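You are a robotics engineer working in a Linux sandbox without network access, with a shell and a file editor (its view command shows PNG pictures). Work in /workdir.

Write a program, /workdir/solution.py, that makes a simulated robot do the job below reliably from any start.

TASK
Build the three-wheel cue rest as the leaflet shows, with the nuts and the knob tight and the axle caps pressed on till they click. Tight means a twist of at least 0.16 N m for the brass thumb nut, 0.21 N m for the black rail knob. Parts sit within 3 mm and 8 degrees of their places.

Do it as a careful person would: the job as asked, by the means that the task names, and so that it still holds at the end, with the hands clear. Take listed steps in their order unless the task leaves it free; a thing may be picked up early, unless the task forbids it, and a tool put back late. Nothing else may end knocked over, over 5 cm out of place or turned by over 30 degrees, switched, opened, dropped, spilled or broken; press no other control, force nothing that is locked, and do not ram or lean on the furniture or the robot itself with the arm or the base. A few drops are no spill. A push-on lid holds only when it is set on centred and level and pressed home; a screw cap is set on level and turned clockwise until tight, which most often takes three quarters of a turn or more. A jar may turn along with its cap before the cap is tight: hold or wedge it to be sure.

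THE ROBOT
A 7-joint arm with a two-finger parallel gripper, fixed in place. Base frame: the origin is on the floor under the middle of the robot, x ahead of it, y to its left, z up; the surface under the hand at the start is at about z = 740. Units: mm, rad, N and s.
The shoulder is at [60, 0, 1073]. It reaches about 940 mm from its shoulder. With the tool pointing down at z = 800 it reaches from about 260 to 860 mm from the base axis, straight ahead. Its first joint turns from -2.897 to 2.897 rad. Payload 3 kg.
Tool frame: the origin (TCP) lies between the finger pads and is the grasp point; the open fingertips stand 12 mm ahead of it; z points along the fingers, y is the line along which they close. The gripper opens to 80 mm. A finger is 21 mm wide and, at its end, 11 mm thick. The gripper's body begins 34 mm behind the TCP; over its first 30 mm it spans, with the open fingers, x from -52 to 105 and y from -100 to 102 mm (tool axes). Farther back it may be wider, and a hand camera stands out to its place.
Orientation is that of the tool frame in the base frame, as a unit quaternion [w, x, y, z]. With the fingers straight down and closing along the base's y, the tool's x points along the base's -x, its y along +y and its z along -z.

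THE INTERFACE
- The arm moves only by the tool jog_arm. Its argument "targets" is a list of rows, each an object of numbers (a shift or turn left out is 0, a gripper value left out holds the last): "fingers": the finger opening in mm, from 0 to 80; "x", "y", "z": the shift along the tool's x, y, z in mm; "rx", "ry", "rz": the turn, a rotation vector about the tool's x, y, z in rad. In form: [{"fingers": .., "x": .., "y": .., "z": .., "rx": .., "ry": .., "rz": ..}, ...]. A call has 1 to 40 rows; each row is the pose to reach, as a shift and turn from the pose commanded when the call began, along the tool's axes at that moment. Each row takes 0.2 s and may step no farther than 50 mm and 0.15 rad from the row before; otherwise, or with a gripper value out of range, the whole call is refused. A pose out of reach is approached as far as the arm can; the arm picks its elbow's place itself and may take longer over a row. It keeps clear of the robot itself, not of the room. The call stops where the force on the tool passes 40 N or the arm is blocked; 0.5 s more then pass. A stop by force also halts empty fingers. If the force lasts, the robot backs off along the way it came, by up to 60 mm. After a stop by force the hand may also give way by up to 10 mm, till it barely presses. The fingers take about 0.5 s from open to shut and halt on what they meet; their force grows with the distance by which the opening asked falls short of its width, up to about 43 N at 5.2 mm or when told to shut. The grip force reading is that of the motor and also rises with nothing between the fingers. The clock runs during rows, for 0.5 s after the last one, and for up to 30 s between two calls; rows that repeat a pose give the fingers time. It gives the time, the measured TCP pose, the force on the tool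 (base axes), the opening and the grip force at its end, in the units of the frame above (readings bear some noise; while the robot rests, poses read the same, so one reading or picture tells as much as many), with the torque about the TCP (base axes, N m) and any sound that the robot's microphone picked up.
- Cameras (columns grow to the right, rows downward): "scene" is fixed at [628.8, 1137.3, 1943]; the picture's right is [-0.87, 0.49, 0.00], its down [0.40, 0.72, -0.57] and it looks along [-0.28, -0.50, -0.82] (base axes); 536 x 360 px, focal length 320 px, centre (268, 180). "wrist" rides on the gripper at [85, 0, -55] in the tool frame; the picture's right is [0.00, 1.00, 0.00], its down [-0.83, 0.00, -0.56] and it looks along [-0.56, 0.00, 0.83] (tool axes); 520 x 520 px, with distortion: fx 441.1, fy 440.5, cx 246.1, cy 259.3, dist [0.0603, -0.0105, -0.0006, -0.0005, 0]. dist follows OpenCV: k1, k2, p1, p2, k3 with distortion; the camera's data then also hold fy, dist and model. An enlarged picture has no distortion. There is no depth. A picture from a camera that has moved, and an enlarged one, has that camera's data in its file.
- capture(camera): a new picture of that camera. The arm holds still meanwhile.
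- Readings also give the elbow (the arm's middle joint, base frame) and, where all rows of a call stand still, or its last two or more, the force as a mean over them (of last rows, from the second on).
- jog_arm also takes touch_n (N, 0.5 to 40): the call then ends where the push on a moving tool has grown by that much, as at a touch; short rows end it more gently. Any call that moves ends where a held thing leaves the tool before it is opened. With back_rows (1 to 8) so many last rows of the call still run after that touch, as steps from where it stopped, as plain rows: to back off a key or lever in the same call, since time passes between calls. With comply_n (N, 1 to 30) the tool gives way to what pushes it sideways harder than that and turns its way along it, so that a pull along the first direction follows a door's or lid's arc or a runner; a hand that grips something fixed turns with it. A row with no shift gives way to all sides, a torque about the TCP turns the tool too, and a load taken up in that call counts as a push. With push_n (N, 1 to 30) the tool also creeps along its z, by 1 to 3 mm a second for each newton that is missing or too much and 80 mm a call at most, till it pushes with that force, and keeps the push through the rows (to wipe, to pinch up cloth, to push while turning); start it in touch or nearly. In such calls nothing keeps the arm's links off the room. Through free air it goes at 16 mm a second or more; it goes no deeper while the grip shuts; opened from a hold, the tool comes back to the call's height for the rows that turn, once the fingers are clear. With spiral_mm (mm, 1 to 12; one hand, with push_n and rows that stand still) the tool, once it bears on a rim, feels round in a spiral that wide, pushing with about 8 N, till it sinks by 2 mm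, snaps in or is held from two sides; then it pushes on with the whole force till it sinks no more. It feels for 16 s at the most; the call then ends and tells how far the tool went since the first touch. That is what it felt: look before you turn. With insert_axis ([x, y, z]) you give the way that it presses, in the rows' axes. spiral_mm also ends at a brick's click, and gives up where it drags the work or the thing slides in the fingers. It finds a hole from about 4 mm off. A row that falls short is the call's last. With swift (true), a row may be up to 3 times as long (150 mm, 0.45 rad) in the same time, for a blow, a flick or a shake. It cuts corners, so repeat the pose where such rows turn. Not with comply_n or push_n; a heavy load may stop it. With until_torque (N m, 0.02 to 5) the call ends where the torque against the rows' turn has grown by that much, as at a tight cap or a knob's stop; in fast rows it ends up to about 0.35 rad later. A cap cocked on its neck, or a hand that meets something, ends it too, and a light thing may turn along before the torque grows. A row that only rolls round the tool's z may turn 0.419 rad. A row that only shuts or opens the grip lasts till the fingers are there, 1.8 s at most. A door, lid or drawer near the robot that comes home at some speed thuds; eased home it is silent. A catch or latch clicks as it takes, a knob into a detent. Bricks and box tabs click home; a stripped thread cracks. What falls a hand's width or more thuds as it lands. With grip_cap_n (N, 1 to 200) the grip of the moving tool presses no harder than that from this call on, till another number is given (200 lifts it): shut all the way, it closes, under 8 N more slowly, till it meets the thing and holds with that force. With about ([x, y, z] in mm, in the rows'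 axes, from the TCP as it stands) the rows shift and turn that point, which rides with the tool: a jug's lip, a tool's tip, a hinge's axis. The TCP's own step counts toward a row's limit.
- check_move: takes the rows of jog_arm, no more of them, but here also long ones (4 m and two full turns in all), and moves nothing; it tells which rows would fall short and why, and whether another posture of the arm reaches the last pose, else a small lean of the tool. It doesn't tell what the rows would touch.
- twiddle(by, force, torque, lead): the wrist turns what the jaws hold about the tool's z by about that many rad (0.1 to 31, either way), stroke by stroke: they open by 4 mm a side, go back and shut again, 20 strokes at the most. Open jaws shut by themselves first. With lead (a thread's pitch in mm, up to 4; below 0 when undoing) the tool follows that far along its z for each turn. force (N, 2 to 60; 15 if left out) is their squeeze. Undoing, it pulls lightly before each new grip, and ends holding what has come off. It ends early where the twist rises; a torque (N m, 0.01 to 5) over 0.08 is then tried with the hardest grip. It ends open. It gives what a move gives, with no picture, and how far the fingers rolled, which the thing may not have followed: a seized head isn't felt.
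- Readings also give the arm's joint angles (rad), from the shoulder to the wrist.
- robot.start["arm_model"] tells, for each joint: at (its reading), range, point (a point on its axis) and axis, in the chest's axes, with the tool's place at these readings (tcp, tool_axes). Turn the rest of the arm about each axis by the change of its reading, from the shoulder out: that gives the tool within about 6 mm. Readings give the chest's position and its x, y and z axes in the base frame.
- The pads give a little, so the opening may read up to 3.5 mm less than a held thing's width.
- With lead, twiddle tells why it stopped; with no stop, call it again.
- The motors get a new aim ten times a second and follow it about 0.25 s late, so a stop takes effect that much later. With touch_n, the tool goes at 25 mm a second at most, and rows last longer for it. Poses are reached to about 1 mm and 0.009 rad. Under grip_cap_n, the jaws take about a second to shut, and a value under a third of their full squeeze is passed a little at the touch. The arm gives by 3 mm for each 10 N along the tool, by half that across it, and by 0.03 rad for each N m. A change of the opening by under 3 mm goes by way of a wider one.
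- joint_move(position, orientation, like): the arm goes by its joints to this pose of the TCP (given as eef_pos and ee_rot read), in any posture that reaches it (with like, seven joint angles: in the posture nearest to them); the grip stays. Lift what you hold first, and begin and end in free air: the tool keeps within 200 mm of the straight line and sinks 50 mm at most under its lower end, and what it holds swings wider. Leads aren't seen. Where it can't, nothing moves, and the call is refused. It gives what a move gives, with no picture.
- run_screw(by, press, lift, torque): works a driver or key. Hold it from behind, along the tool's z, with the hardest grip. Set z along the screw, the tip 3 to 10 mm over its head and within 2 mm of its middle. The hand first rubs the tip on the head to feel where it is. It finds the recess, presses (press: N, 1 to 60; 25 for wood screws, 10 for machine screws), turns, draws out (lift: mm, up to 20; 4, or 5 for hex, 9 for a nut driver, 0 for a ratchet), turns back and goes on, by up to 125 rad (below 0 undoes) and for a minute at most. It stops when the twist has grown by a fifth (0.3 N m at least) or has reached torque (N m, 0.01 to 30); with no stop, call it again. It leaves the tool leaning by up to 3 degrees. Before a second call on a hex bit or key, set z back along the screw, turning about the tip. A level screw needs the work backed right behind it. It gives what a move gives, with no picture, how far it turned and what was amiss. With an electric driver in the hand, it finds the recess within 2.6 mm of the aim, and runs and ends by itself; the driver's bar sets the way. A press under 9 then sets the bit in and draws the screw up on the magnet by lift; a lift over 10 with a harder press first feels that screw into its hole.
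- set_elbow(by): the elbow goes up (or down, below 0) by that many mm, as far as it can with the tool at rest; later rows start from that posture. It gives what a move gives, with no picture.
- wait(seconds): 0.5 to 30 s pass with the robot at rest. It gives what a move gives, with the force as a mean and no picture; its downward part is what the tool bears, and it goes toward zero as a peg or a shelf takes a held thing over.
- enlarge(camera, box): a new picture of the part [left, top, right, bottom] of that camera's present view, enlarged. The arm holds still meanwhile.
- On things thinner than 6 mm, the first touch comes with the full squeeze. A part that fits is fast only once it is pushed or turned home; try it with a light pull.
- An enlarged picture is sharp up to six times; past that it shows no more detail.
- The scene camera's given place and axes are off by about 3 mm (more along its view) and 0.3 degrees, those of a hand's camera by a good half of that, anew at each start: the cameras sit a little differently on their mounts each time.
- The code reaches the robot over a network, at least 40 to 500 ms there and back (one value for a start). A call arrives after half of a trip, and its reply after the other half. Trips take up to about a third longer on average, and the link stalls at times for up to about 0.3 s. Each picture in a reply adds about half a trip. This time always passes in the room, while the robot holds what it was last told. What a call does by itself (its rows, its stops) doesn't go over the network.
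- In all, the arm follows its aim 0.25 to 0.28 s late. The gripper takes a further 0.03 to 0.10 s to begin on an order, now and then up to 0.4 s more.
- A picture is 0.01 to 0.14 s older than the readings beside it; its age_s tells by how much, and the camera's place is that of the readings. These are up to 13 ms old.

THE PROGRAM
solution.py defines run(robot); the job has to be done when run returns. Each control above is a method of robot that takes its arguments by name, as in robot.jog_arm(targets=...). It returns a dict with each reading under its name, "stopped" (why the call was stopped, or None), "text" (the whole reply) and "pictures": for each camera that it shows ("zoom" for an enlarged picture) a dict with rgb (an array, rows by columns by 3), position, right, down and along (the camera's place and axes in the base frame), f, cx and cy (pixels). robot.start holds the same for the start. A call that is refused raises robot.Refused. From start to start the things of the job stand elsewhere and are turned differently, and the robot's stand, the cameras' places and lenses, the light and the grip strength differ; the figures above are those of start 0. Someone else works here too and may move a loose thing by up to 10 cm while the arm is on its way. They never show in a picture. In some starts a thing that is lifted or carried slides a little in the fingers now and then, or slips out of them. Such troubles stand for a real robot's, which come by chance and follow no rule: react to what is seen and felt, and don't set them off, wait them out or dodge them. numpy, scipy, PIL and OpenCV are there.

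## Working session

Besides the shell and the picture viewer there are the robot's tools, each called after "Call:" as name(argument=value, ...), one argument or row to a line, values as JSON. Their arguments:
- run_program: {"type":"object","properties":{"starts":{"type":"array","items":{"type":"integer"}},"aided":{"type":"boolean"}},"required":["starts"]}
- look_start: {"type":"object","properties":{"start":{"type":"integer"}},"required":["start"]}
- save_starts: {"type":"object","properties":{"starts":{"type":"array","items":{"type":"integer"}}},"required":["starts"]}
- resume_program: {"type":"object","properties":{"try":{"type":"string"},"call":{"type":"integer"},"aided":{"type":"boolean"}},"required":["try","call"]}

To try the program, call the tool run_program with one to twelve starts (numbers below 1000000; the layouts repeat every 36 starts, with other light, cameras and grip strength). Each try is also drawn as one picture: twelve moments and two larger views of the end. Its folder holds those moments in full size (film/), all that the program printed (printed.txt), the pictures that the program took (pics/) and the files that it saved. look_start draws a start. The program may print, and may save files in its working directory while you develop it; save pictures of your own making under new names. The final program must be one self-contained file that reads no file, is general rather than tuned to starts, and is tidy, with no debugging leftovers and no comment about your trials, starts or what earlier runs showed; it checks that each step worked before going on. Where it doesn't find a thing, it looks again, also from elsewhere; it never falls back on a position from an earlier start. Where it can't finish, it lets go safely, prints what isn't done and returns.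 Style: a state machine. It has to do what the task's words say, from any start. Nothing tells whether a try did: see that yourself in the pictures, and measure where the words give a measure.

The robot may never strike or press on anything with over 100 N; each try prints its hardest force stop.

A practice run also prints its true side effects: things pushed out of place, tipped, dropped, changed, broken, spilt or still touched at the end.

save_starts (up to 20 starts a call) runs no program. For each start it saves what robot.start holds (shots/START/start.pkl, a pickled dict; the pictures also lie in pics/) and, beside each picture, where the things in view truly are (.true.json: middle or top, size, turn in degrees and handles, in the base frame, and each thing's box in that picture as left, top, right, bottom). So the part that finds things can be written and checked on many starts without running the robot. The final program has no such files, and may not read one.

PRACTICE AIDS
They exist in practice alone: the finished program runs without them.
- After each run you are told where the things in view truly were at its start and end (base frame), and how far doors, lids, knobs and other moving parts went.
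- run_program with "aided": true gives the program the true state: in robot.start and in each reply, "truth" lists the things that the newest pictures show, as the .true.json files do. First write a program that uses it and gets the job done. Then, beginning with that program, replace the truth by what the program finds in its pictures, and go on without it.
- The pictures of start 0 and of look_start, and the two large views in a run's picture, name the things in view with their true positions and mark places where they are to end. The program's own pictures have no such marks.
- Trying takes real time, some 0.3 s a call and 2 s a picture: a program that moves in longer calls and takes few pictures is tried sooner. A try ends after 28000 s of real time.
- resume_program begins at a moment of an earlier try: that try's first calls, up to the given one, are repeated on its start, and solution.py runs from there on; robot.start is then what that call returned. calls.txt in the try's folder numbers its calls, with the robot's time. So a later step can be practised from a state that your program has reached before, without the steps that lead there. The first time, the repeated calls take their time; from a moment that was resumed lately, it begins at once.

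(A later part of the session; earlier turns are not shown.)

```bash
cd /workdir && cat src/70_plans.py; ls dev runs | head -300 | tr '\n' ' '
```

```text
# ---------------------------------------------------------------- planning

Grasp = namedtuple("Grasp", "tool approach opening width held")
PITCHES = (0, 0.15, -0.15, 0.3, -0.3, 0.45, -0.45, -0.55, 0.6, 0.75)
LEANS = [(0.5 * abs(pitch) + abs(roll), turn(X * roll) @ tool_axes(0, pitch))
         for roll in (0, 0.15, -0.15, 0.3, -0.3, 0.5, -0.5) for pitch in PITCHES]
LEEWAYS = ((0, 12, 3, 1.3), (0.7, 8, 2, 1.3), (1.6, 6, 1, 1.3), (5, 8, 2, -0.4))    # cost, play, margin, clearance
RELEASE = 8.0       # how much wider than a part the fingers open to let it go
REGRASP = 7.0       # the cost of setting a part down to take it anew


def cheapest(options, work_out):
    """Yields plans, the cheapest first. An option is its least cost and the arguments for work_out,
    which gives the further cost and the plan, or None."""
    heap = [(cost, i, False, item) for i, (cost, *item) in enumerate(options)]
    heapq.heapify(heap)
    while heap:
        cost, i, ready, item = heapq.heappop(heap)
        if ready:
            yield item
        elif result := work_out(*item):
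            heapq.heappush(heap, (cost + result[0], i, True, result[1]))


def headroom(relief, T, load):
    """How far the hand, with these further points in its own frame, is above the relief."""
    return relief.room(np.vstack([body_at(T), apply(T, load)]), 8)


def hand_fits(relief, T):
    return within_reach(T) and relief.room(body_at(T), 6) > 3


def routes(skyline, start, goal, load):
    """Ways from start to goal: up, across and down; higher or nearer to the robot where need be."""
    def raised(T, more, pull):
        T = shifted(T, UP * (max(0.0, 5 - headroom(skyline, T, load)) + more))
        return T, shifted(T, unit((SHOULDER - T[:3, 3]) * [1, 1, 0]) * pull)

    for more, pull in sorted(product((0, 15, 50, 120, 220), (0, 70, 150)), key=sum):
        way = [*raised(start, more, pull), *raised(goal, more, pull)[::-1]]
        if all(headroom(skyline, T, load) > 0 and within_reach(T) for T in through(way[0], way[1:], 20.0)):
            yield way + [goal]


def stations(bench, eyes, target, away, yaw, pitch, unlike):
    """Tool poses that show the target about as asked, and from another side than these views do."""
    relief, fingers = bench.relief(), finger_points(80, 80)

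    def work_out(away, yaw, pitch):
        T = eyes.station(target, away, yaw + bearing(target - SHOULDER), pitch)
        if not within_reach(T) or headroom(bench.skyline, T, fingers) < 5:
            return None
        eye = (T @ eyes.mount.true)[:3, 3]
        sight = target + unit(eye - target) * np.arange(25, away, 3.0)[:, None]
        apart = min([np.linalg.norm(unit(eye - target) - unit(v.camera[:3, 3] - target)) for v in unlike] + [1])
        return 3 * (relief.room(sight, 2) < 0) + 4 * ramp(apart, 0.55, 0), T

    return cheapest([(abs(more_yaw) + 2 * abs(more_pitch) + 4 * (far - 1), away * far, yaw + more_yaw, pitch + more_pitch)
                     for more_yaw in np.arange(-7, 8) * 0.4 for more_pitch in np.arange(-4, 3) * 0.15
                     for far in (1, 1.3)], work_out)


def closing_lines(T, hold, edge):
    """Directions for the fingers to close along, each with its cost; one of them runs along the board's edge."""
    axis = T[:3, :3] @ hold.axis
    if hold.normal is None:
        level_line = unit(np.cross(axis, UP if abs(axis[2]) < 0.99 else edge))
        return [(0.0, turn(axis * twist) @ level_line) for twist in np.arange(24) * np.pi / 12]
    return [(3 * abs(askew) + 20 * askew ** 2, side * turn(axis * askew) @ T[:3, :3] @ hold.normal)
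            for askew in np.arange(-3, 4) * 0.12 for side in (1, -1)]


def lean_in_hand(held):
    return slant(-held[:3, 2])


class Planner:
    """Finds the tool poses to take a part, to seat it and to set it down."""

    def __init__(self, bench, step, part):
        self.bench, self.step, self.kind, self.part = bench, step, step.kind, part
        self.relief, self.mountable = bench.relief(but=part), {}

    def grasps(self):
        """Ways to take the part, the best first, and one for each lean and yaw of the tool."""
        options = [option for hold in self.kind.holds
                   for cost, line in closing_lines(self.part.pose, hold, self.bench.board[:3, 0])
                   if abs(line[2]) < 0.42 for option in self.grasp_options(hold, cost, line)]
        given = []
        for grasp in cheapest(options, self.grasp):
            if all(np.abs(grasp.tool[:3, :3] - R).max() > 0.1 for R in given):
                given.append(grasp.tool[:3, :3])
                yield grasp

    def grasp_options(self, hold, cost, line):
        T, down = self.kind.upright(self.part.pose), unit(line * line[2] - UP)
        upright = np.c_[np.cross(line, down), line, down]
        axis = upright.T @ T[:3, 2]
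        square = np.arctan2(-axis[0], -axis[2])
        for pitch in [*PITCHES, *(p for p in square + np.array([0, 0.08, -0.08]) if min(PITCHES) < p < max(PITCHES))]:
            G = pose(upright @ turn(Y * pitch), apply(T, hold.middle))
            G = nudged(G, [0, 0, hold.depth - FINGER_TIP, 0, 0, 0])
            if not within_reach(G) or not hand_fits(self.relief, shifted(G, UP * 7)):
                continue
            held = self.kind.upright(inverse(G) @ T, -UP)
            lean, direct = lean_in_hand(held), self.is_square(held, hold.width)
            least = cost + hold.cost + 3 * abs(line[2]) + 0.2 * wrist_turn(G) + abs(pitch)
            least += 3 * lean if direct else REGRASP + 6 * max(0.0, lean - max(PITCHES)) ** 0.5
            least += 2 * sum(np.abs(G[:3, :3] - R).max() < 0.4 for R in self.part.tried)
            for x, (extra, *leeway) in product((0, 3.5, -3.5, 6.5, -6.5), LEEWAYS):
                yield least + 0.15 * abs(x) + extra, hold, shifted(G, -x * G[:3, 0]), down, direct, *leeway

    def grasp(self, hold, G, down, direct, play, margin, clearance):
        opening = hold.width + play
        spread, sweep = finger_points(opening, opening), finger_points(hold.width - 1, opening)
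        room = min(self.relief.room(apply(G, spread), margin), self.relief.room(apply(G, sweep), 0))
        short = max(0.0, clearance - room) / -down[2]
        G = shifted(G, -down * short)
        held = inverse(G) @ self.kind.upright(self.part.pose)
        x, _, z = apply(held, hold.patch).T
        share = np.sum((np.abs(x) < FINGER_HALF - 1) & (z < FINGER_TIP - 0.4)) / hold.full
        if share < 0.3 or not hand_fits(self.relief, G):
            return None
        x, y, z = apply(held, self.kind.shape.surface).T
        if np.abs(y[(np.abs(x) < FINGER_HALF + 1) & (z < FINGER_TIP + 1)]).max() > hold.width / 2 + 1.3:
            return None
        above = [shifted(G, -down * way) for way in (8, 16, 28)]
        if any(self.relief.room(apply(A, spread), margin) < 1 or not hand_fits(self.relief, A) for A in above):
            return None
        cost = 0.3 * short + 6 * max(0.0, 0.7 - share)
        if not self.can_mount(held, hold.width):
            cost += self.rightings(held)[0][0] + REGRASP * direct
        return cost, Grasp(G, down, opening, hold.width, held)

    def is_square(self, held, width):
        """Whether the part sits in the hand as it must to be mounted."""
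        return lean_in_hand(held) < self.kind.lean and abs(held[1, 2]) < 0.13 and width == self.kind.holds[0].width

    def can_mount(self, held, width):
        held = self.kind.upright(held, -UP)
        if not self.is_square(held, width):
            return False
        key = tuple(np.r_[held[:3, 3], held[:3, 2] * 30, held[:3, 0] * self.kind.long].round())
        if key not in self.mountable:
            self.mountable[key] = any(self.seatings(held, width))
        return self.mountable[key]

    def seatings(self, held, width):
        """Poses for the part on its seat, each with the height above that at which it is let go."""
        fingers = finger_points(width - 1, width + RELEASE)

        def work_out(seat, margin):
            S = seat @ inverse(held)
            gap = max(0.0, 0.8 - self.relief.room(apply(S, fingers), margin))
            if gap <= self.kind.drop and hand_fits(self.relief, shifted(S, UP * gap)):
                return 0.2 * gap, (seat, gap)
            return None

        seats = [self.bench.seat(self.step) @ pose(turn(UP * 2 * np.pi * k / self.kind.turns))
                 for k in range(self.kind.turns)]
        return cheapest([(0.3 * wrist_turn(seat @ inverse(held)) + cost, seat, margin)
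                         for seat in seats for cost, margin in ((0, 3), (1, 2), (2, 1), (4, 0))], work_out)

    def rightings(self, held):
        """Ways to lean the tool so that the part, let go, ends upright or else on its side: (cost, axes)."""
        leans = LEANS if self.kind.long else LEANS[:len(PITCHES)]
        ups = np.array([R[2] for _, R in leans]).T
        rises = held[:3, 2] @ ups
        tilts = np.arccos(np.clip(np.abs(rises) if self.kind.two_sided else rises, -1, 1))
        tips = grid((-FINGER_HALF, FINGER_HALF), (-25, 25), [FINGER_TIP])
        falls = np.maximum((apply(held, self.kind.shape.surface[::5]) @ ups).min(0) - (tips @ ups).min(0) + 1, 0)
        costs = np.minimum(6 * tilts, 7 + 6 * np.abs(tilts - np.pi / 2)) + 0.3 * falls
        return sorted([(cost + more, R) for cost, (more, R) in zip(costs, leans)], key=lambda item: item[0])

    def layings(self, held, width, near):
        """Tool poses that bring the part down on a free stretch of the board."""
        free = cv2.distanceTransform((self.relief.height == BOARD).astype(np.uint8), cv2.DIST_L2, 5)
        places = apply(self.bench.board, grid(np.arange(-110, 111, 10), np.arange(-320, 321, 10), [0]))
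        clear = free[self.relief.cells(places)] - (22 if self.kind.long else self.kind.shape.radius)
        costs = (4 * ramp(clear, 45, 5) + np.linalg.norm(places - near, axis=1) / 400
                 + 5 * ramp(np.linalg.norm((places - SHOULDER)[:, :2], axis=1), 680, 800))
        points, fingers = apply(held, self.kind.shape.surface[::3]), finger_points(width, width + RELEASE)

        def work_out(place, R):
            L = pose(R, place - R @ held[:3, 3])
            low = min(apply(L, points)[:, 2].min(), apply(L, fingers)[:, 2].min() - 1)
            L = shifted(L, UP * (BOARD - low))
            if (free[self.relief.cells(apply(L, points))].min() > 8 and hand_fits(self.relief, L)
                    and self.relief.room(apply(L, fingers), 4) > 0):
                return 0.0, L
            return None

        return cheapest([(costs[i] + cost + 0.2 * abs(yaw - EASY_YAW), places[i],
                          turn(UP * (yaw + bearing(places[i] - SHOULDER))) @ R)
                         for i in np.argsort(costs)[:120:3] for cost, R in self.rightings(held)[:5]
                         for yaw in np.arange(-3, 7) * np.pi / 6], work_out)

    def is_handy(self, shift, foot):
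        """Whether the part, so shifted, would lie on level ground with room to spare for a plain grasp."""
        ground, board = self.relief.height[self.relief.cells(foot + shift)], self.bench.board
        T = pose(turn(UP * bearing((self.part.pose if self.kind.long else board)[:3, 0])), self.part.pose[:3, 3] + shift)
        fingers, outward = finger_points(0, self.kind.holds[0].width + 8), unit(T[:3, 3] - SHOULDER)
        yaws = np.arange(0, 4, 1 + self.kind.long) * np.pi / 2 + bearing(T[:3, 0])
        tools = (pose(tool_axes(yaw, pitch), [*apply(T, hold.middle)[:2], ground[0] + FINGER_TIP + 4])
                 for hold in self.kind.holds for yaw in yaws for pitch in (0, 0.15, -0.15))
        return np.ptp(ground) == 0 and any(
            within_reach(shifted(G, outward * 10)) and self.relief.room(apply(G, fingers), 5) > 0
            and self.relief.room(body_at(G), 15) > 3 for G in tools)

    def track(self):
        """Shifts that slide the part, round all that stands higher, to the nearest handy place."""
        surface, board = self.kind.shape.surface, self.bench.board
        foot = apply(self.part.pose, (surface * (1 - 1.5 / np.abs(surface).max(0)))[::len(surface) // 150 + 1])
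        shifts = grid(np.arange(-200, 201, 4), np.arange(-720, 721, 4), [0]).reshape(101, -1, 3) @ board[:3, :3].T
        heights = self.relief.height[self.relief.cells(foot + shifts[..., None, :])].max(-1)
        start, places = (50, 180), self.part.pose[:3, 3] + shifts
        x, out = apply(inverse(board), places)[..., 0], np.linalg.norm((places - SHOULDER)[..., :2], axis=-1)
        floor = min(heights[start], foot[:, 2].min() + 2 + 100 * np.linalg.norm(self.part.pose[:2, 2]))
        free = (heights <= floor) & (x >= min(x[start], TABLE_FRONT + 30)) & (out < max(out[start] + 6, 855))
        free = np.pad(free[1:-1, 1:-1], 1)
        toll = 1 + 3 / np.maximum(cv2.distanceTransform(free.astype(np.uint8), cv2.DIST_L2, 5), 1) ** 2
        heap, came_from = [(0.0, start, None)], {}
        while heap:
            cost, cell, last = heapq.heappop(heap)
            if cell in came_from:
                continue
            came_from[cell] = last
            if cost > 5 and (cell[0] + cell[1]) % 3 == 0 and self.is_handy(shifts[cell], foot):
                way = [cell]
                while came_from[way[-1]]:
                    way.append(came_from[way[-1]])
                return np.array([shifts[cell] for cell in way[::-1]])
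            for i, j in product((-1, 0, 1), repeat=2):
                if free[near := (cell[0] + i, cell[1] + j)] and near not in came_from:
                    heapq.heappush(heap, (cost + np.hypot(i, j) * toll[near], near, cell))
        return np.zeros((1, 3))

    def drags(self):
        """Ways to draw the part along its track under the shut fingertips, each as the tool's poses."""
        track, T = self.track()[:60], self.part.pose
        fingers, with_part = finger_points(0, 0), self.bench.relief()
        sideways = unit(np.cross(T[:3, 3] - SHOULDER, UP))

        def work_out(hold, lean, yaw):
            R = turn(sideways * lean) @ tool_axes(yaw + bearing(self.bench.board[:3, 0]))
            tips = grid((-FINGER_HALF, FINGER_HALF), (-11, 11), [FINGER_TIP]) @ R.T
            D = pose(R, apply(T, hold.middle) - tips[tips[:, 2] < tips[:, 2].min() + 3].mean(0))
            D = shifted(D, -UP * with_part.room(apply(D, fingers), 0))
            poses = list(takewhile(lambda P: hand_fits(self.relief, P) and self.relief.room(apply(P, fingers), 1) > 0,
                                   (shifted(D, shift) for shift in track[::2])))
            if len(poses) < 3:
                return None
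            return 6 * (1 - 2 * len(poses) / (len(track) + 1)) + 0.3 * max(0.0, D[2, 3] - T[2, 3] - 22) \
                + 0.1 * wrist_turn(D), poses

        return cheapest([(abs(hold.middle[0]) / 25 + 2 * lean + 2 * (yaw % 3 > 0) / 4, hold, lean, yaw * np.pi / 6)
                         for hold in self.kind.holds for lean in (0, 0.2, 0.35, 0.5, 0.65, 0.8) for yaw in range(12)],
                        work_out)


dev: build.py common.py e_bar.py e_data.py e_drop.py e_geom.py e_hand.py e_phys.py e_screw.py e_screw2.py e_screw3.py e_touch.py e_twist.py ed.py lg lib.py log_tail.py lq rec.py t_cal.py t_col.py t_drag.py t_frame.py t_hand.py t_mos.py t_peg.py t_plan.py t_plan2.py t_search.py t_shade.py t_spot.py t_spot2.py undef.py  runs: 002_start1 003_start18 004_start18 005_start18 006_start0 006_start18 006_start5 006_start7 007_start18 008_start18 009_start18 010_start18 011_start18 012_start0 012_start14 012_start5 012_start8 013_start1 013_start10 013_start11 013_start12 013_start2 013_start3 013_start4 013_start5 013_start6 013_start7 013_start8 013_start9 014_start0 015_start0 016_start1 016_start10 016_start18 017_start0 017_start11 017_start12 017_start15 017_start6 017_start8 018_start1 018_start10 018_start14 018_start18 018_start2 018_start3 018_start4 018_start5 018_start6 018_start9 019_start4 020_start2 020_start4 021_start0 021_start11 021_start12 021_start13 021_start15 021_start16 021_start17 021_start19 021_start7 021_start8 
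```

```bash
cd /workdir && cat dev/t_peg.py dev/rec.py dev/log_tail.py dev/lg dev/lq
```

```text
import sys; sys.path.insert(0,'/workdir/dev')
from rec import *
from multiprocessing import Pool
np.set_printoptions(precision=2,suppress=True,linewidth=200)
def job(run):
    out=[]
    for r in recs(run):
        if r['what']!='on_peg': continue
        k=BYNAME[r['kind']]; views=views_of(run,r)[-2:]; b,step=bench_of(r); hidden=behind(b.fitted(step)+[(FRAME,b.frame)]); seat=r['near']
        T=on_peg(k,views,seat,hidden); d,tilt=truth_of(r,k,T); d0,_=truth_of(r,k,r['out'])
        if d is None: continue
        out.append((run[4:],r['views'][-1]['call'],k.name,difference(seat,T),agreement(k.shape,T,views,hidden),d,d0,tilt))
    return out
if __name__=='__main__':
    R=sum(Pool(2).map(job,RUNS),[]); n=np.linalg.norm
    for r in R:
        if (2<n(r[5]) and r[4].min()>.25 and n(r[5])<45) or (n(r[5])<2 and r[4].min()<.4): print(*r[:3],r[3][:3],r[4],'d',r[5],'was %.1f'%n(r[6]),r[7])
    for k in BYNAME:
        a=[r for r in R if r[2]==k and min(n(r[5]),n(r[6]))<3]
        print(k,len(a),'new',np.percentile([n(r[5]) for r in a],[50,90,100]),'old',np.percentile([n(r[6]) for r in a],[50,90,100]))
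import sys
sys.path.insert(0,'/workdir/dev')
from common import *
def recs(run,name='rec.pkl'):
    out=[]
    with open(f'/workdir/runs/{run}/{name}','rb') as f:
        while True:
            try: out.append(pickle.load(f))
            except EOFError: return out
BYNAME={k.name:k for k in KINDS.values()}
@cache
def pic_files(run):
    calls=[int(l.split()[0]) for l in open(f'/workdir/runs/{run}/calls.txt') if l.split()[-1]=='enlarge']
    fs=sorted(glob.glob(f'/workdir/runs/{run}/pics/*_zoom.png'),key=lambda f:int(f.split('/')[-1].split('_')[0]))
    return dict(zip(calls,fs))
def views_of(run,r):
    m=Mount(r['mount'][0]); m.error,m.scale=r['mount'][1:]; out=[]
    for v in r['views']:
        f=pic_files(run)[v['call']]
        p=json.load(open(f.replace('.png','.json'))); p['rgb']=cv2.imread(f)[...,::-1]
        w=View(p,m,v['opening']); assert np.abs(w.given-v['given']).max()<0.2,(w.given,v['given']); w.given=v['given']; out.append(w)
    return out
def bench_of(r):
    steps=leaflet_steps()
    for s,f in zip(steps,r['fitted']): s.fitted=f
    b=Bench.__new__(Bench); b.frame,b.steps,b.loose=r['frame'],steps,[]
    return b,steps[r['step']]
def truth_of(r,kind,T):
    p=apply(T,[0,0,12.5]) if kind is ARM else T[:3,3]
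    ts=[t for t in r['truth'] if t['name'].endswith(kind.name.split()[-1])]
    if not ts: return None,None
    t=min(ts,key=lambda t:np.linalg.norm(t['centre']-p)); return np.array(t['centre'])-p,t.get('tilt')
RUNS=sorted(p.split('/')[-1] for p in glob.glob('/workdir/runs/021_start*'))
# ---- development logging
import time, pickle, traceback, sys
np.set_printoptions(precision=2, suppress=True, linewidth=200)
LOG = open('log.txt', 'w'); T0 = time.time(); CUR = {'clock': 0, 'truth': {}, 'n': 0, 'calls': 0}
def log(*a): print(f"{time.time()-T0:5.0f} {CUR['clock']:5.0f} #{CUR['calls']}", *a, file=LOG, flush=True)
_print = print
def print(*a, **k):
    if 'file' not in k: log('PRINT', *a)
    _print(*a, **k)
STD = ('stops so far', 'clock', 'eef_pos', 'ee_rot', 'joint', 'elbow', 'chest', 'wrist_force', 'moment', 'grip', 'mean', 'truth')
class Spy:
    def __init__(s, r): s.r = r; s.start = r.start; s.Refused = r.Refused
    def note(s, o, k):
        CUR['clock'] = o['clock']; CUR['F'] = np.array(o['wrist_force']); CUR['q'] = np.array(o['joint angles']); CUR['elbow'] = np.array(o['elbow'])
        x = [l[:110].split(';')[0] for l in o['text'].split('\n') if l and not l.startswith(STD)]
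        if x: log('      ', {a: b for a, b in k.items() if a != 'targets'}, x, o['wrist_force'], o['grip_width'])
        return o
    def jog_arm(s, **k): CUR['calls'] += 1; return s.note(s.r.jog_arm(**k), k)
    def wait(s, **k): CUR['calls'] += 1; return s.note(s.r.wait(**k), k)
    def set_elbow(s, **k): CUR['calls'] += 1; q = CUR['q']; o = s.note(s.r.set_elbow(**k), {}); log('    set_elbow', q, CUR['q']); return o
    def joint_move(s, **k):
        CUR['calls'] += 1
        try: o = s.note(s.r.joint_move(**k), {})
        except s.r.Refused as e: log('    joint_move refused', e); raise
        log('    joint_move', CUR['q']); return o
    def check_move(s, **k):
        CUR['calls'] += 1; o = s.r.check_move(**k)
        if 'would fall short' in o:
            CUR['cm'] = CUR.get('cm', 0) + 1
            if CUR['cm'] < 30 or CUR['cm'] % 20 == 0: log('       check_move', o['would fall short'][:120])
        return o
    def enlarge(s, **k):
        CUR['calls'] += 1; o = s.r.enlarge(**k); CUR['truth'] = o.get('truth') or []; return o
def true_near(kind, p):
    ts = [t for t in CUR['truth'] if t['name'].endswith(kind.name.split()[-1])]
    if not ts: return 'no truth'
    t = min(ts, key=lambda t: np.linalg.norm(t['centre'] - p))
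    return f"truth d {np.array(t['centre']) - p} tilt {t.get('tilt')}"
def box_mid(kind, T):
    if kind is ARM: return apply(T, [0, 0, 12.5])
    return T[:3, 3]
def overlay(name, shape, T, views, hidden):
    ims = []
    for v in views[-3:]:
        im = np.clip(v.rgb[..., ::-1] * 1.35, 0, 255).astype(np.uint8).copy()
        o = Outline(v, shape, T, hidden); off, tr, sp = o.match(.15)
        for (u, w), t in zip(o.pixels, tr): cv2.circle(im, (int(u*16+.5), int(w*16+.5)), 20, (0, 255, 0) if t > .3 else (0, 0, 255), -1, cv2.LINE_AA, 4)
        ims.append(cv2.resize(im, (520, 520)))
    cv2.imwrite(f"d{CUR['calls']:04d}_{name.replace(' ', '')}.jpg", np.hstack(ims), [1, 80])
REC = []
def vmeta(v): return dict(call=v.call, given=v.given, focal=v.focal, centre=v.centre, opening=v.opening)
_enlarge = Eyes.enlarge
def enlarge(self, box):
    v = _enlarge(self, box); v.call = CUR['calls']; v.truth = CUR['truth']; return v
Eyes.enlarge = enlarge
def record(what, kind, views, **k):
    b = CUR['b']; m = b.eyes.mount
    with open('rec.pkl', 'ab') as f:
        pickle.dump(dict(what=what, kind=kind.name if kind else None, views=[vmeta(v) for v in views], mount=(m.given, m.error, m.scale),
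                         frame=b.bench.frame, board=b.bench.board, fitted=[s.fitted for s in b.steps], step=b.steps.index(b.step),
                         tool=b.arm.pose, held=b.held, truth=CUR['truth'], **k), f)
_locate = locate
def locate(kind, views, near, hidden):
    T = _locate(kind, views, near, hidden); ag = agreement(kind.shape, T, views, hidden)
    log('    locate', kind.name, T[:3, 3], 'tilt %.0f' % np.degrees(slant(T[:3, 2])), 'ag', ag, 'spot', (near - T)[:2, 3], true_near(kind, box_mid(kind, T)) if ag.mean() > .2 else '')
    record('locate', kind, views, near=near, out=T)
    if kind is CUR['b'].step.kind: overlay('loc_' + kind.name, kind.shape, T, views, hidden)
    return T
_in_hand = in_hand
def in_hand(kind, view, held, hidden):
    H = _in_hand(kind, view, held, hidden); T = view.tool @ H
    log('    in_hand', H[:3, 3], 'moved', (H - held)[:3, 3], 'axis', H[:2, 2], 'ag', agreement(kind.shape, T, [view], hidden), 'w', view.opening, true_near(kind, box_mid(kind, T)))
    record('in_hand', kind, [view], near=held, out=H); overlay('hand_' + kind.name, kind.shape, T, [view], hidden)
    return H
_on_peg = on_peg
def on_peg(kind, views, seat, hidden):
    T = _on_peg(kind, views, seat, hidden)
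    log('    on_peg', difference(seat, T), 'ag', agreement(kind.shape, T, views, hidden), true_near(kind, box_mid(kind, T)))
    record('on_peg', kind, views, near=seat, out=T); overlay('peg_' + kind.name, kind.shape, T, views, hidden)
    return T
_las = Builder.look_at_seat
def look_at_seat(self):
    F = self.bench.frame; S = self.bench.seat(self.step); v = _las(self)
    log('    frame', difference(F, self.bench.frame)[[0, 1, 5]] * [1, 1, 100], 'seat', (self.bench.seat(self.step) - S)[:2, 3], 'ag', agreement(FRAME, self.bench.frame, [v], self.hidden(frame=False)),
        *(('base', difference(self.step.base.seat, self.step.base.fitted)[[0, 1, 5]] * [1, 1, 100]) if self.step.base else ()))
    record('seat', self.step.kind, [v], near=F)
    return v
Builder.look_at_seat = look_at_seat
_height = Builder.height
def height(self):
    h = _height(self)
    if CUR.get('h') != CUR['calls']: log('    height %.2f' % h, 'xy', (self.arm.pose @ self.held - self.bench.seat(self.step))[:2, 3], 'F', CUR['F'])
    CUR['h'] = CUR['calls']; return h
Builder.height = height
_grasps = Planner.grasps
def grasps(self):
    for g in _grasps(self):
        log('    grasp w', g.width, g.opening, 'yaw %.2f lean %.2f' % (posture(g.tool)[0], slant(-g.tool[:3, 2])), 'held', g.held[:3, 3], g.held[:2, 2], 'r %.0f' % np.hypot(*(g.tool[:2, 3] - SHOULDER[:2])))
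        yield g
Planner.grasps = grasps
_drags = Planner.drags
def drags(self):
    for d in _drags(self):
        log('    drag', len(d), 'yaw %.2f lean %.2f' % (posture(d[0])[0], slant(-d[0][:3, 2])), 'on part', apply(inverse(self.part.pose), d[0][:3, 3]), 'by', (d[-1] - d[0])[:2, 3])
        yield d
Planner.drags = drags
_likeness = likeness
def likeness(kind, T, views, hidden):
    x = _likeness(kind, T, views, hidden)
    if LOOKS[kind].dark is not None: log('    likeness', kind.name, '%.2f' % x, 'shade', np.array([shade(v, kind.shape, T) for v in views]))
    return x
_guess = guess
def guess(kind, view, middle, span):
    T = _guess(kind, view, middle, span); a = agreement(kind.shape, T, [view], reach=0.3)[0]
    if a > 0.2: log('    guess %.2f' % a, apply(inverse(CUR['b'].bench.frame), T[:3, 3]).round(), 'tilt %.0f' % np.degrees(slant(T[:3, 2])), true_near(kind, box_mid(kind, T)))
    record('guess', kind, [view], near=middle, span=span, out=T)
    return T
def traced(name):
    f = getattr(Builder, name)
    def g(self):
        log(name.upper(), self.steps.index(self.step), self.step.kind.name, 'hitches', self.step.hitches, *(('q', CUR['q'], 'elbow z', CUR['elbow'][2]) if name in ('choose', 'recover') and 'q' in CUR else ()))
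        if name == 'choose' and self.bench:
            with open('state.pkl', 'ab') as fh:
                m = self.eyes.mount
                pickle.dump(dict(call=CUR['calls'], mount=(m.given, m.error, m.scale), offset=self.arm.offset, frame=self.bench.frame, board=self.bench.board, leaflet=CUR.get('leaflet'),
                                 steps=[(s.fitted, s.fast, s.done) for s in self.steps], loose=[(p.kind.name, p.pose) for p in self.bench.loose]), fh)
            if CUR.get('stop') and CUR['stop'](self): return None
        r = f(self)
        if name in ('survey', 'search'):
            log('   ', dict(Counter(p.kind.name for p in self.bench.loose)), self.eyes.mount.error[:3, 3], self.eyes.mount.scale, self.arm.offset)
        return r
    setattr(Builder, name, g)
for n in 'find_frame survey choose search comb centre take_nut inspect pick drag carry lay_down insert screw tighten check recover give_up finish'.split():
    if hasattr(Builder, n): traced(n)
_lay = Bench.lay_out
def lay_out(self, board, leaflet): CUR['leaflet'] = leaflet; _lay(self, board, leaflet)
Bench.lay_out = lay_out
def run(robot):
    b = CUR['b'] = Builder(Spy(robot))
    try:
        CUR.get('main', Builder.work)(b)
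    except Exception:
        log(traceback.format_exc()); raise
    log('END', sum(s.done for s in b.steps), 'hitches', [s.hitches for s in b.steps], 'cpu %.0f' % time.process_time())
#!/bin/bash
# usage: lg run_dir [from_call] [to_call]
grep -v "\['stops so far[^']*'\]" runs/$1/log.txt | sed -e "s/'stops so far[^']*', //; s/the force on the tool changed by as much as was asked/touch/; s/the torque grew by the amount asked/torque/; s/stopped in row/r/; s/  */ /g" | awk -v a=${2:-0} -v b=${3:-99999} '{n=substr($3,2)+0; if (n>=a && n<=b) {$1="";$2="";print substr($0,3,230)}}'
#!/bin/bash
# brief log: states that are out of the ordinary
dev/lg "$@" | grep -v "CHOOSE\|INSPECT\|PICK\|CARRY\|INSERT\|CHECK\|likeness\| frame \[\|touch_n': 4\|no truth\|SCREW\|TIGHTEN" | cut -c1-${W:-150}
```

```bash
cd /workdir && for s in 7 12 19 13; do echo "== $s"; grep -n "PRINT\|DROP" runs/021_start$s/log.txt | head -14 | cut -c1-130; done
```

```text
== 7
42:  506   281 #140     XDROP from [ 23.38 -28.81] now [([29.0, 51.0, 17.0], 0), ([-58.0, -1.0, 17.0], 0), ([8.0, -31.0, 18.0], 7)
43:  508   283 #141 PRINT slide arm: test drop
115: 1249   635 #298     XDROP from [44.35 59.29] now [([52.0, 54.0, 6.0], 33), ([-80.0, -0.0, 11.0], 0), ([54.0, 160.0, -3.0], 0)
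116: 1250   637 #299 PRINT washer: test drop
392: 3335  1662 #816     XDROP from [ 17.61 -86.65] now [([40.0, 69.0, 19.0], 0), ([-80.0, -0.0, 19.0], 0), ([21.0, -86.0, 7.0], 0
393: 3336  1664 #817 PRINT thumb nut: test drop
456: 4222  1965 #958 PRINT spacer: the fingers can't get at the part
513: 4680  2219 #1076     XDROP from [ 16.14 -81.22] now [([24.0, -87.0, 4.0], 0), ([16.0, 26.0, 14.0], 0)]
514: 4682  2221 #1077 PRINT spacer: test drop
575: 5263  2488 #1208     XDROP from [  6.58 -45.07] now [([-76.0, -391.0, -16.0], 0), ([-60.0, -41.0, 5.0], 0), ([-28.0, -1.0, 23
576: 5265  2490 #1209 PRINT wheel: test drop
676: 6191  2929 #1436     XDROP from [  7.01 -35.88] now [([-10.0, -49.0, 5.0], 180)]
677: 6193  2931 #1437 PRINT axle cap: test drop
746: 6758  3231 #1581 PRINT clamp bar: the fingers missed the part
== 12
27:  348   169 #103     XDROP from [53.53 70.52] now [([-87.0, 342.0, 5.0], 0), ([-58.0, -0.0, 17.0], 0), ([87.0, 71.0, 15.0], 15)
28:  349   170 #104 PRINT slide arm: test drop
93: 1008   454 #245 PRINT washer: the arm was stopped on its way
124: 1152   522 #298     XDROP from [-56.05  58.94] now [([-65.0, 162.0, -3.0], 0), ([-57.0, 61.0, 1.0], 0), ([55.0, 162.0, -3.0],
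125: 1153   523 #299 PRINT washer: test drop
279: 2394  1061 #659     XDROP from [ 57.79 -72.51] now [([108.0, -79.0, -0.0], 158)]
280: 2395  1062 #660 PRINT thumb nut: test drop
386: 3291  1467 #924     XDROP from [ 43.56 -56.28] now [([-28.0, 0.0, 14.0], 0), ([106.0, -84.0, -4.0], 90), ([15.0, 26.0, 14.0],
387: 3292  1468 #925 PRINT spacer: test drop
431: 3631  1603 #993 PRINT spacer: the fingers met something
456: 3813  1694 #1044 PRINT spacer: the arm was stopped on its way
514: 4335  1885 #1146     XDROP from [-27.85 -22.46] now [([-28.0, -21.0, 10.0], 25)]
515: 4336  1886 #1147 PRINT wheel: test drop
589: 4985  2152 #1313     XDROP from [-34.01 -11.25] now [([-58.0, -30.0, 8.0], 90)]
== 19
24:  341   174 #96     XDROP from [30.8  44.29] now [([-58.0, -2.0, 17.0], 0), ([-14.0, 48.0, -0.0], 169), ([96.0, 346.0, 5.0], 0)
25:  342   176 #97 PRINT slide arm: test drop
288: 4178  1736 #838 PRINT Not done: 1 x slide arm, 3 x washer, 3 x thumb nut, 3 x spacer, 3 x wheel, 3 x axle cap, 1 x clamp bar,
== 13
39:  421   221 #131 PRINT slide arm: the arm was stopped on its way
72:  910   412 #223     XDROP from [ 33.64 -27.37] now [([-58.0, 2.0, 17.0], 0), ([28.0, 51.0, 17.0], 0), ([43.0, -12.0, 17.0], 0)
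73:  911   413 #224 PRINT slide arm: test drop
162: 1430   672 #383     XDROP from [24.   -6.18] now [([40.0, 70.0, 11.0], 0), ([15.0, 1.0, -11.0], 0), ([-80.0, 1.0, 11.0], 0)]
163: 1431   673 #384 PRINT washer: test drop
194: 1570   712 #421 PRINT washer: the fingers can't get at the part
206: 1667   752 #432 PRINT washer: the fingers can't get at the part
218: 1743   789 #443 PRINT washer: the fingers can't get at the part
296: 2148   960 #540 PRINT washer: the fingers can't get at the part
308: 2244   997 #551 PRINT washer: the fingers can't get at the part
320: 2343  1034 #562 PRINT washer: the fingers can't get at the part
332: 2432  1076 #573 PRINT washer: the fingers can't get at the part
395: 2741  1221 #651 PRINT washer: the fingers can't get at the part
407: 2806  1263 #662 PRINT washer: the fingers can't get at the part
```

```bash
cd /workdir && cat dev/e_drop.py; grep -h PRINT runs/018_start*/log.txt | cut -c1-120
```

```text
import os
_carry = Builder.carry
SEED = int(os.getcwd().split('start')[-1])
RNG = np.random.default_rng(SEED + CUR.get('salt', 0))
TODO = {3 * k + int(RNG.integers(3)) for k in range(6)} | {18 + SEED % 2}
def carry(self):
    i = self.steps.index(self.step)
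    if i in TODO:
        TODO.remove(i)
        seat = self.bench.seat(self.step)[:3, 3]; arm = self.arm
        u = unit((arm.pose[:3, 3] - seat) * [1, 1, 0])
        for _ in range(50):
            p = seat + u * RNG.uniform(0, 110) + np.r_[RNG.normal(0, 8, 2), 0]
            if np.linalg.norm(p - self.bench.frame[:3, 3]) < 105: break
        G = pose(arm.aim[:3, :3], p); G = shifted(G, UP * (5 - headroom(self.bench.skyline, G, self.load())))
        if self.go(G):
            arm.fingers(self.width + 14); arm.wait(1.5); self.eyes.whole()
            ts = [t for t in CUR['truth'] if t['name'].endswith(self.step.kind.name.split()[-1])]
            log('    XDROP from', apply(inverse(self.bench.frame), p)[:2], 'now', [(apply(inverse(self.bench.frame), t['centre']).round().tolist(), t.get('tilt')) for t in ts])
            arm.fingers(0)
            raise Hitch('test drop')
    return _carry(self)
Builder.carry = carry
 1103   764 #584 PRINT spacer: the part isn't where it was
 1584  1166 #935 PRINT axle cap: the fingers can't get at the part
 1965  1421 #1128 PRINT The cue rest is built.
  459   433 #307 PRINT thumb nut: the part isn't where it was
 1821  1400 #963 PRINT axle cap: the part doesn't go onto its peg
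 1997  1494 #1022 PRINT axle cap: the part doesn't go onto its peg
 2528  1826 #1253 PRINT The cue rest is built.
 1342   971 #766 PRINT wheel: the fingers met something
 1944  1386 #1108 PRINT The cue rest is built.
  979   716 #478 PRINT thumb nut: the part isn't where it was
 2002  1455 #989 PRINT axle cap: the part doesn't go onto its peg
 2397  1732 #1174 PRINT The cue rest is built.
  658   567 #431 PRINT thumb nut: it doesn't get tight
 1745  1423 #1128 PRINT clamp bar: there is no place to look from
 1762  1436 #1189 PRINT clamp bar: there is no place to look from
 1777  1450 #1250 PRINT clamp bar: there is no place to look from
 1790  1464 #1311 PRINT clamp bar: there is no place to look from
 1802  1478 #1372 PRINT clamp bar: there is no place to look from
 1813  1492 #1433 PRINT clamp bar: there is no place to look from
 1826  1506 #1494 PRINT clamp bar: there is no place to look from
 1842  1519 #1555 PRINT clamp bar: there is no place to look from
 1862  1533 #1616 PRINT clamp bar: there is no place to look from
 1881  1546 #1677 PRINT clamp bar: there is no place to look from
 1899  1560 #1738 PRINT clamp bar: there is no place to look from
 1917  1574 #1799 PRINT clamp bar: there is no place to look from
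 1917  1574 #1799 PRINT Not done: 1 x clamp bar, 1 x rail knob
 1539  1164 #822 PRINT axle cap: the part doesn't go onto its peg
 1711  1262 #887 PRINT axle cap: the part doesn't go onto its peg
 1872  1358 #950 PRINT axle cap: the part doesn't go onto its peg
 2084  1496 #1046 PRINT axle cap: the part doesn't go onto its peg
 2661  1862 #1297 PRINT The cue rest is built.
  655   606 #424 PRINT thumb nut: the part isn't where it was
 1265   970 #661 PRINT thumb nut: it doesn't get tight
 1389  1061 #735 PRINT thumb nut: it doesn't get tight
 1558  1155 #809 PRINT thumb nut: it doesn't get tight
 2222  1646 #1162 PRINT axle cap: the part doesn't go onto its peg
 2496  1788 #1257 PRINT axle cap: the part doesn't go onto its peg
 3080  2174 #1539 PRINT The cue rest is built.
 1356  1012 #815 PRINT wheel: the fingers met something
 1827  1343 #1082 PRINT axle cap: the part doesn't go onto its peg
 1997  1430 #1145 PRINT axle cap: the part doesn't go onto its peg
 2152  1509 #1205 PRINT axle cap: the part doesn't go onto its peg
 2527  1740 #1386 PRINT The cue rest is built.
 1835  1425 #939 PRINT axle cap: the part doesn't go onto its peg
 2629  2037 #1310 PRINT The cue rest is built.
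 1877  1587 #950 PRINT clamp bar: the arm was stopped on its way
 2348  1959 #1158 PRINT The cue rest is built.
```

```bash
cd /workdir && W=175 dev/lq 021_start7 1545 1760 | head -70
```

```text
#1546 in_hand [ 0.62 -0.07 9.89] moved [ 0.11 -0.07 0.13] axis [0.01 0. ] ag [0.56] w 13.5 truth d [ 0.76 -0.3 0.43] tilt 0
#1552 in_hand [ 0.61 -0.14 9.91] moved [-0.01 -0.07 0.02] axis [0.01 0. ] ag [0.5] w 13.5 truth d [ 0.18 0.27 -0.43] tilt 1
#1558 {'push_n': 5} ['heard: snap'] [-1.0, -1.8, 4.1] 13.8
#1558 height 0.39 xy [-0.09 -0.01] F [-1. -1.8 4.1]
#1565 on_peg [-0.06 0.26 0.08 -0.02 -0. 0. ] ag [0.54] truth d [-0.12 -0.83 0.34] tilt 0
#1574 locate clamp bar [322.6 768.84 754. ] tilt 0 ag [0.48 0.58] spot [1.07 0.71] truth d [0.4 0.16 0. ] tilt 0
#1574 grasp w 22 30 yaw 1.18 lean 0.24 held [ 0. -0. 13.66] [-0. -0.24] r 809
#1581 PRINT clamp bar: the fingers missed the part
#1581 RECOVER 18 clamp bar hitches 1 q [ 1.18 1.19 0.12 1.03 -0.3 0.72 -1. ] elbow z 1117.1
#1593 locate clamp bar [333.26 782.94 744.66] tilt 0 ag [0.46 0.54] spot [-4.35 -6.49] truth d [-0.26 0.06 0.34] tilt 0
#1593 DRAG 18 clamp bar hitches 1
#1593 drag 30 yaw -0.46 lean 0.35 on part [ 8.73 -6.22 20.36] by [ 169.73 -158.37]
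#1597 {'touch_n': 3} ['r 11: touch'] [-0.2, -0.1, 0.4] 0.0
#1609 locate clamp bar [503.28 627.68 745. ] tilt 0 ag [0.38 0.6 ] spot [ 0.39 -0.96] truth d [ 0.72 -0.68 0. ] tilt 0
#1609 DRAG 18 clamp bar hitches 2
#1609 drag 30 yaw -0.17 lean 0.20 on part [-0.55 -7.94 19.3 ] by [ 161.24 -166.85]
#1613 {'touch_n': 3} ['r 10: touch'] [-0.3, 0.3, 1.1] 0.2
#1624 locate clamp bar [665.63 462.04 745. ] tilt 0 ag [0.47 0.58] spot [-0.61 -0.36] truth d [ 0.37 -0.04 0. ] tilt 0
#1624 DRAG 18 clamp bar hitches 3
#1624 drag 14 yaw 0.13 lean 0.20 on part [ 0.26 -7.94 19.21] by [ 67.89 -79.19]
#1628 {'touch_n': 3} ['r 10: touch'] [0.3, -0.9, 0.3] 0.0
#1640 locate clamp bar [734.28 384.96 745. ] tilt 0 ag [0.46 0.54] spot [-0.33 -0.92] truth d [-0.28 0.04 0. ] tilt 0
#1640 grasp w 22 34 yaw -1.25 lean 0.08 held [35.9 0. 6.25] [-0.08 -0. ] r 787
#1652 in_hand [36.1 -0.05 6.28] moved [-0.13 -0.05 0.04] axis [-0.07 -0. ] ag [0.5] w 21.5 truth d [-0.15 -0.42 0.17] tilt 0
#1659 in_hand [36.1 -0.02 6.36] moved [-0. 0.04 0.08] axis [-0.07 -0. ] ag [0.54] w 21.5 truth d [ 0.58 -0.08 -0.05] tilt 0
#1664 height 20.66 xy [0.08 0.7 ] F [-1.8 0.1 -1.3]
#1666 height 5.30 xy [0.12 0.62] F [-2.8 -2.1 4.5]
#1673 on_peg [-0.02 -0.45 -0.79 -0. 0. -0. ] ag [0.62] truth d [ 0.65 -0.03 0.27] tilt 0
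#1681 grasp w 34 46 yaw 0.80 lean 0.00 held [0. 0. 9.1] [-0. -0.] r 701
#1698 XDROP from [ 96.18 -17.07] now []
#1699 PRINT rail knob: test drop
#1699 RECOVER 19 rail knob hitches 1 q [ 0.42 0.81 0.62 1.69 -0.6 0.84 -0.26] elbow z 1248.0
#1714 SEARCH 19 rail knob hitches 2
#1720 {'spacer': 1} [ 2.44 1.03 -4.32] 0.9995036148454548 [-0.5 -0.04 0.08]
#1720 COMB 19 rail knob hitches 2
#1747 grasp w 34 42 yaw 3.48 lean 0.55 held [6.25 0. 5.17] [0.53 0. ] r 630
#1752 {'touch_n': 5} ['r 11: touch'] [-0.6, 0.1, -0.1] 41.6
#1752 PRINT rail knob: the fingers met something
#1752 RECOVER 19 rail knob hitches 3 q [ 0.4 1.32 1.05 1.21 -1.04 1.75 -2.99] elbow z 1110.4
```

```bash
cd /workdir && dev/lg 021_start12 222 262 | cut -c1-190; echo ======; dev/lg 021_start13 105 140 | cut -c1-190; echo =====;  dev/lg 021_start12 1020 1050 | cut -c1-190
```

```text
#222 {'touch_n': 4} ['r 12: touch'] [-1.1, -0.4, -0.3] 18.9
#222 height -0.27 xy [ 0.17 -0.86] F [-1.1 -0.4 -0.3]
#225 CHECK 2 slide arm hitches 0
#229 frame [-0.06 -0.25 -0.17] seat [-0.31 -0.11] ag [0.5]
#229 on_peg [ 1.24 0.4 0.39 -0.01 -0.01 0.01] ag [0.56] truth d [ 0.45 0.83 -0.92] tilt 0
#229 CHOOSE 2 slide arm hitches 0 q [-0.7 0.51 0.16 1.97 -0.13 0.67 -1.75] elbow z 1304.2
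#229 INSPECT 3 washer hitches 0
#237 locate washer [ 752.42 -188.21 758. ] tilt 0 ag [0.55 0.67] spot [2.5 2.05] truth d [ 0.58 1.21 -0. ] tilt 0
#237 locate spacer [ 751.85 -191.19 754.22] tilt 64 ag [0.22 0.28] spot [3.08 5.04] no truth
#237 locate axle cap [ 749.98 -188.19 760.52] tilt 22 ag [0.24 0.28] spot [4.94 2.04] truth d [-329.98 -59.81 -15.52] tilt 0
#237 likeness washer 0.58 shade [-0.37 0.76]
#237 likeness spacer 0.23 shade [-0.34 0.73]
#237 likeness axle cap -0.05 shade [-0.36 0.77]
#237 PICK 3 washer hitches 0
#237 grasp w 20 32 yaw 0.79 lean 0.00 held [ 0. -0. 9.2] [ 0. -0.] r 718
#245 {} ['r 3: the held thing left the tool'] [0.6, -0.2, 0.7] 0.0
#245 PRINT washer: the arm was stopped on its way
#245 RECOVER 3 washer hitches 1 q [-0.31 0.86 0.06 1.47 -0.05 0.81 -0.77] elbow z 1216.0
#249 CHOOSE 3 washer hitches 1 q [-0.31 0.82 0.06 1.48 -0.05 0.84 -0.77] elbow z 1227.7
#249 SEARCH 3 washer hitches 1
#255 {'wheel': 3, 'clamp bar': 1, 'rail knob': 1, 'thumb nut': 3, 'axle cap': 3, 'spacer': 3, 'washer': 3} [-0.96 -1.56 0.44] 1.0011684612394085 [-0.28 -0.44 -0.02]
#255 COMB 3 washer hitches 1
#260 guess 0.22 [-71. -80. 8.] tilt 83 truth d [173.77 167.48 -11.04] tilt 0
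#261 guess 0.43 [-80. -14. 8.] tilt 88 truth d [134.11 114.72 -10.79] tilt 0
#262 guess 0.44 [-113. 37. 8.] tilt 74 truth d [121.97 55.07 -10.66] tilt 0
======
#106 {'touch_n': 3} ['r 10: touch'] [0.5, 0.0, 0.6] 6.9
#109 INSPECT 1 slide arm hitches 1
#117 locate slide arm [541.63 397.12 754. ] tilt 0 ag [0.57 0.58] spot [0.64 1.44] truth d [-0.63 0.88 -0.5 ] tilt 0
#117 PICK 1 slide arm hitches 1
#117 grasp w 20 32 yaw -1.34 lean 0.00 held [-15. 0. 9.] [-0. 0.] r 621
#129 in_hand [-14.51 -0.35 9.35] moved [ 0.42 -0.35 -0.12] axis [ 0. -0.01] ag [0.63] w 18.9 truth d [-0.75 0.99 -0.25] tilt 0
#129 CARRY 1 slide arm hitches 1
#131 {} ['r 14: the held thing left the tool'] [-1.6, 0.6, 0.0] 0.0
#131 PRINT slide arm: the arm was stopped on its way
#131 RECOVER 1 slide arm hitches 2 q [ 0.53 0.58 0.4 1.98 -0.37 0.65 0.33] elbow z 1293.4
#134 CHOOSE 1 slide arm hitches 2 q [ 0.53 0.58 0.4 1.98 -0.37 0.65 0.33] elbow z 1297.3
#134 SEARCH 1 slide arm hitches 2
#140 {'wheel': 3, 'clamp bar': 1, 'rail knob': 1, 'thumb nut': 4, 'axle cap': 3, 'spacer': 4, 'washer': 2, 'slide arm': 1} [ 0.2 -1.48 -0.01] 0.9993322045220886 [ 0.01 -0.57 0.18]
#140 COMB 1 slide arm hitches 2
=====
#1020 INSPECT 11 spacer hitches 5
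#1027 CHOOSE 11 spacer hitches 5 q [-0.49 0.53 -0.26 1.87 0.18 0.76 -1.22] elbow z 1304.1
#1027 INSPECT 11 spacer hitches 5
#1035 locate spacer [ 550.81 -421.84 753. ] tilt 0 ag [0.58 0.63] spot [1.36 0.43] truth d [ 0.19 0.84 -0. ] tilt 180
#1035 locate axle cap [ 550.84 -421.86 751.28] tilt 179 ag [0.66 0.65] spot [1.33 0.44] truth d [-130.84 173.86 -6.28] tilt 0
#1035 likeness spacer 0.59 shade [0.26 0.15]
#1035 likeness axle cap 0.35 shade [ 0.07 -0.13]
#1035 PICK 11 spacer hitches 5
#1035 grasp w 15 27 yaw 0.71 lean 0.00 held [0. 0. 9.6] [-0. 0.] r 647
#1044 {} ['r 3: the held thing left the tool'] [0.6, 0.0, 0.0] 0.0
#1044 PRINT spacer: the arm was stopped on its way
#1044 RECOVER 11 spacer hitches 6 q [-0.47 0.71 -0.26 1.8 0.27 0.66 -0.88] elbow z 1261.6
#1048 CHOOSE 11 spacer hitches 6 q [-0.46 0.66 -0.27 1.81 0.26 0.7 -0.87] elbow z 1274.1
#1048 SEARCH 11 spacer hitches 6
```

```bash
cd /workdir && grep -B3 "held thing left" runs/0{17,18,21}_start*/log.txt | grep -v "^--" | sed -e "s/log.txt//; s/runs\///; s/  */ /g" | grep "left\|grasp\|CARRY\|INSERT\|TIGHT\|SCREW\|LAY" | cut -c1-170
```

```text
018_start9/- 1848 1562 #939 grasp w 22 34 yaw -0.46 lean 0.00 held [0. 0. 9.] [-0. 0.] r 719
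018_start9/- 1869 1582 #948 CARRY 18 clamp bar hitches 0
018_start9/: 1877 1587 #950 {} ['stopped in row 12: the held thing left the tool'] [4.2, -1.9, -0.4] 0.0
021_start12/- 989 435 #237 grasp w 20 32 yaw 0.79 lean 0.00 held [ 0. -0. 9.2] [ 0. -0.] r 718
021_start12/: 1008 454 #245 {} ['stopped in row 3: the held thing left the tool'] [0.6, -0.2, 0.7] 0.0
021_start12/- 3794 1673 #1035 grasp w 15 27 yaw 0.71 lean 0.00 held [0. 0. 9.6] [-0. 0.] r 647
021_start12/: 3813 1694 #1044 {} ['stopped in row 3: the held thing left the tool'] [0.6, 0.0, 0.0] 0.0
021_start13/- 389 192 #117 grasp w 20 32 yaw -1.34 lean 0.00 held [-15. 0. 9.] [-0. 0.] r 621
021_start13/- 416 216 #129 CARRY 1 slide arm hitches 1
021_start13/: 421 221 #131 {} ['stopped in row 14: the held thing left the tool'] [-1.6, 0.6, 0.0] 0.0
021_start16/- 2309 1026 #648 CARRY 8 thumb nut hitches 2
021_start16/- 2309 1026 #648 LAY_DOWN 8 thumb nut hitches 2
021_start16/: 2318 1032 #650 {} ['stopped in row 22: the held thing left the tool'] [0.7, 0.5, -0.3] 0.0
```

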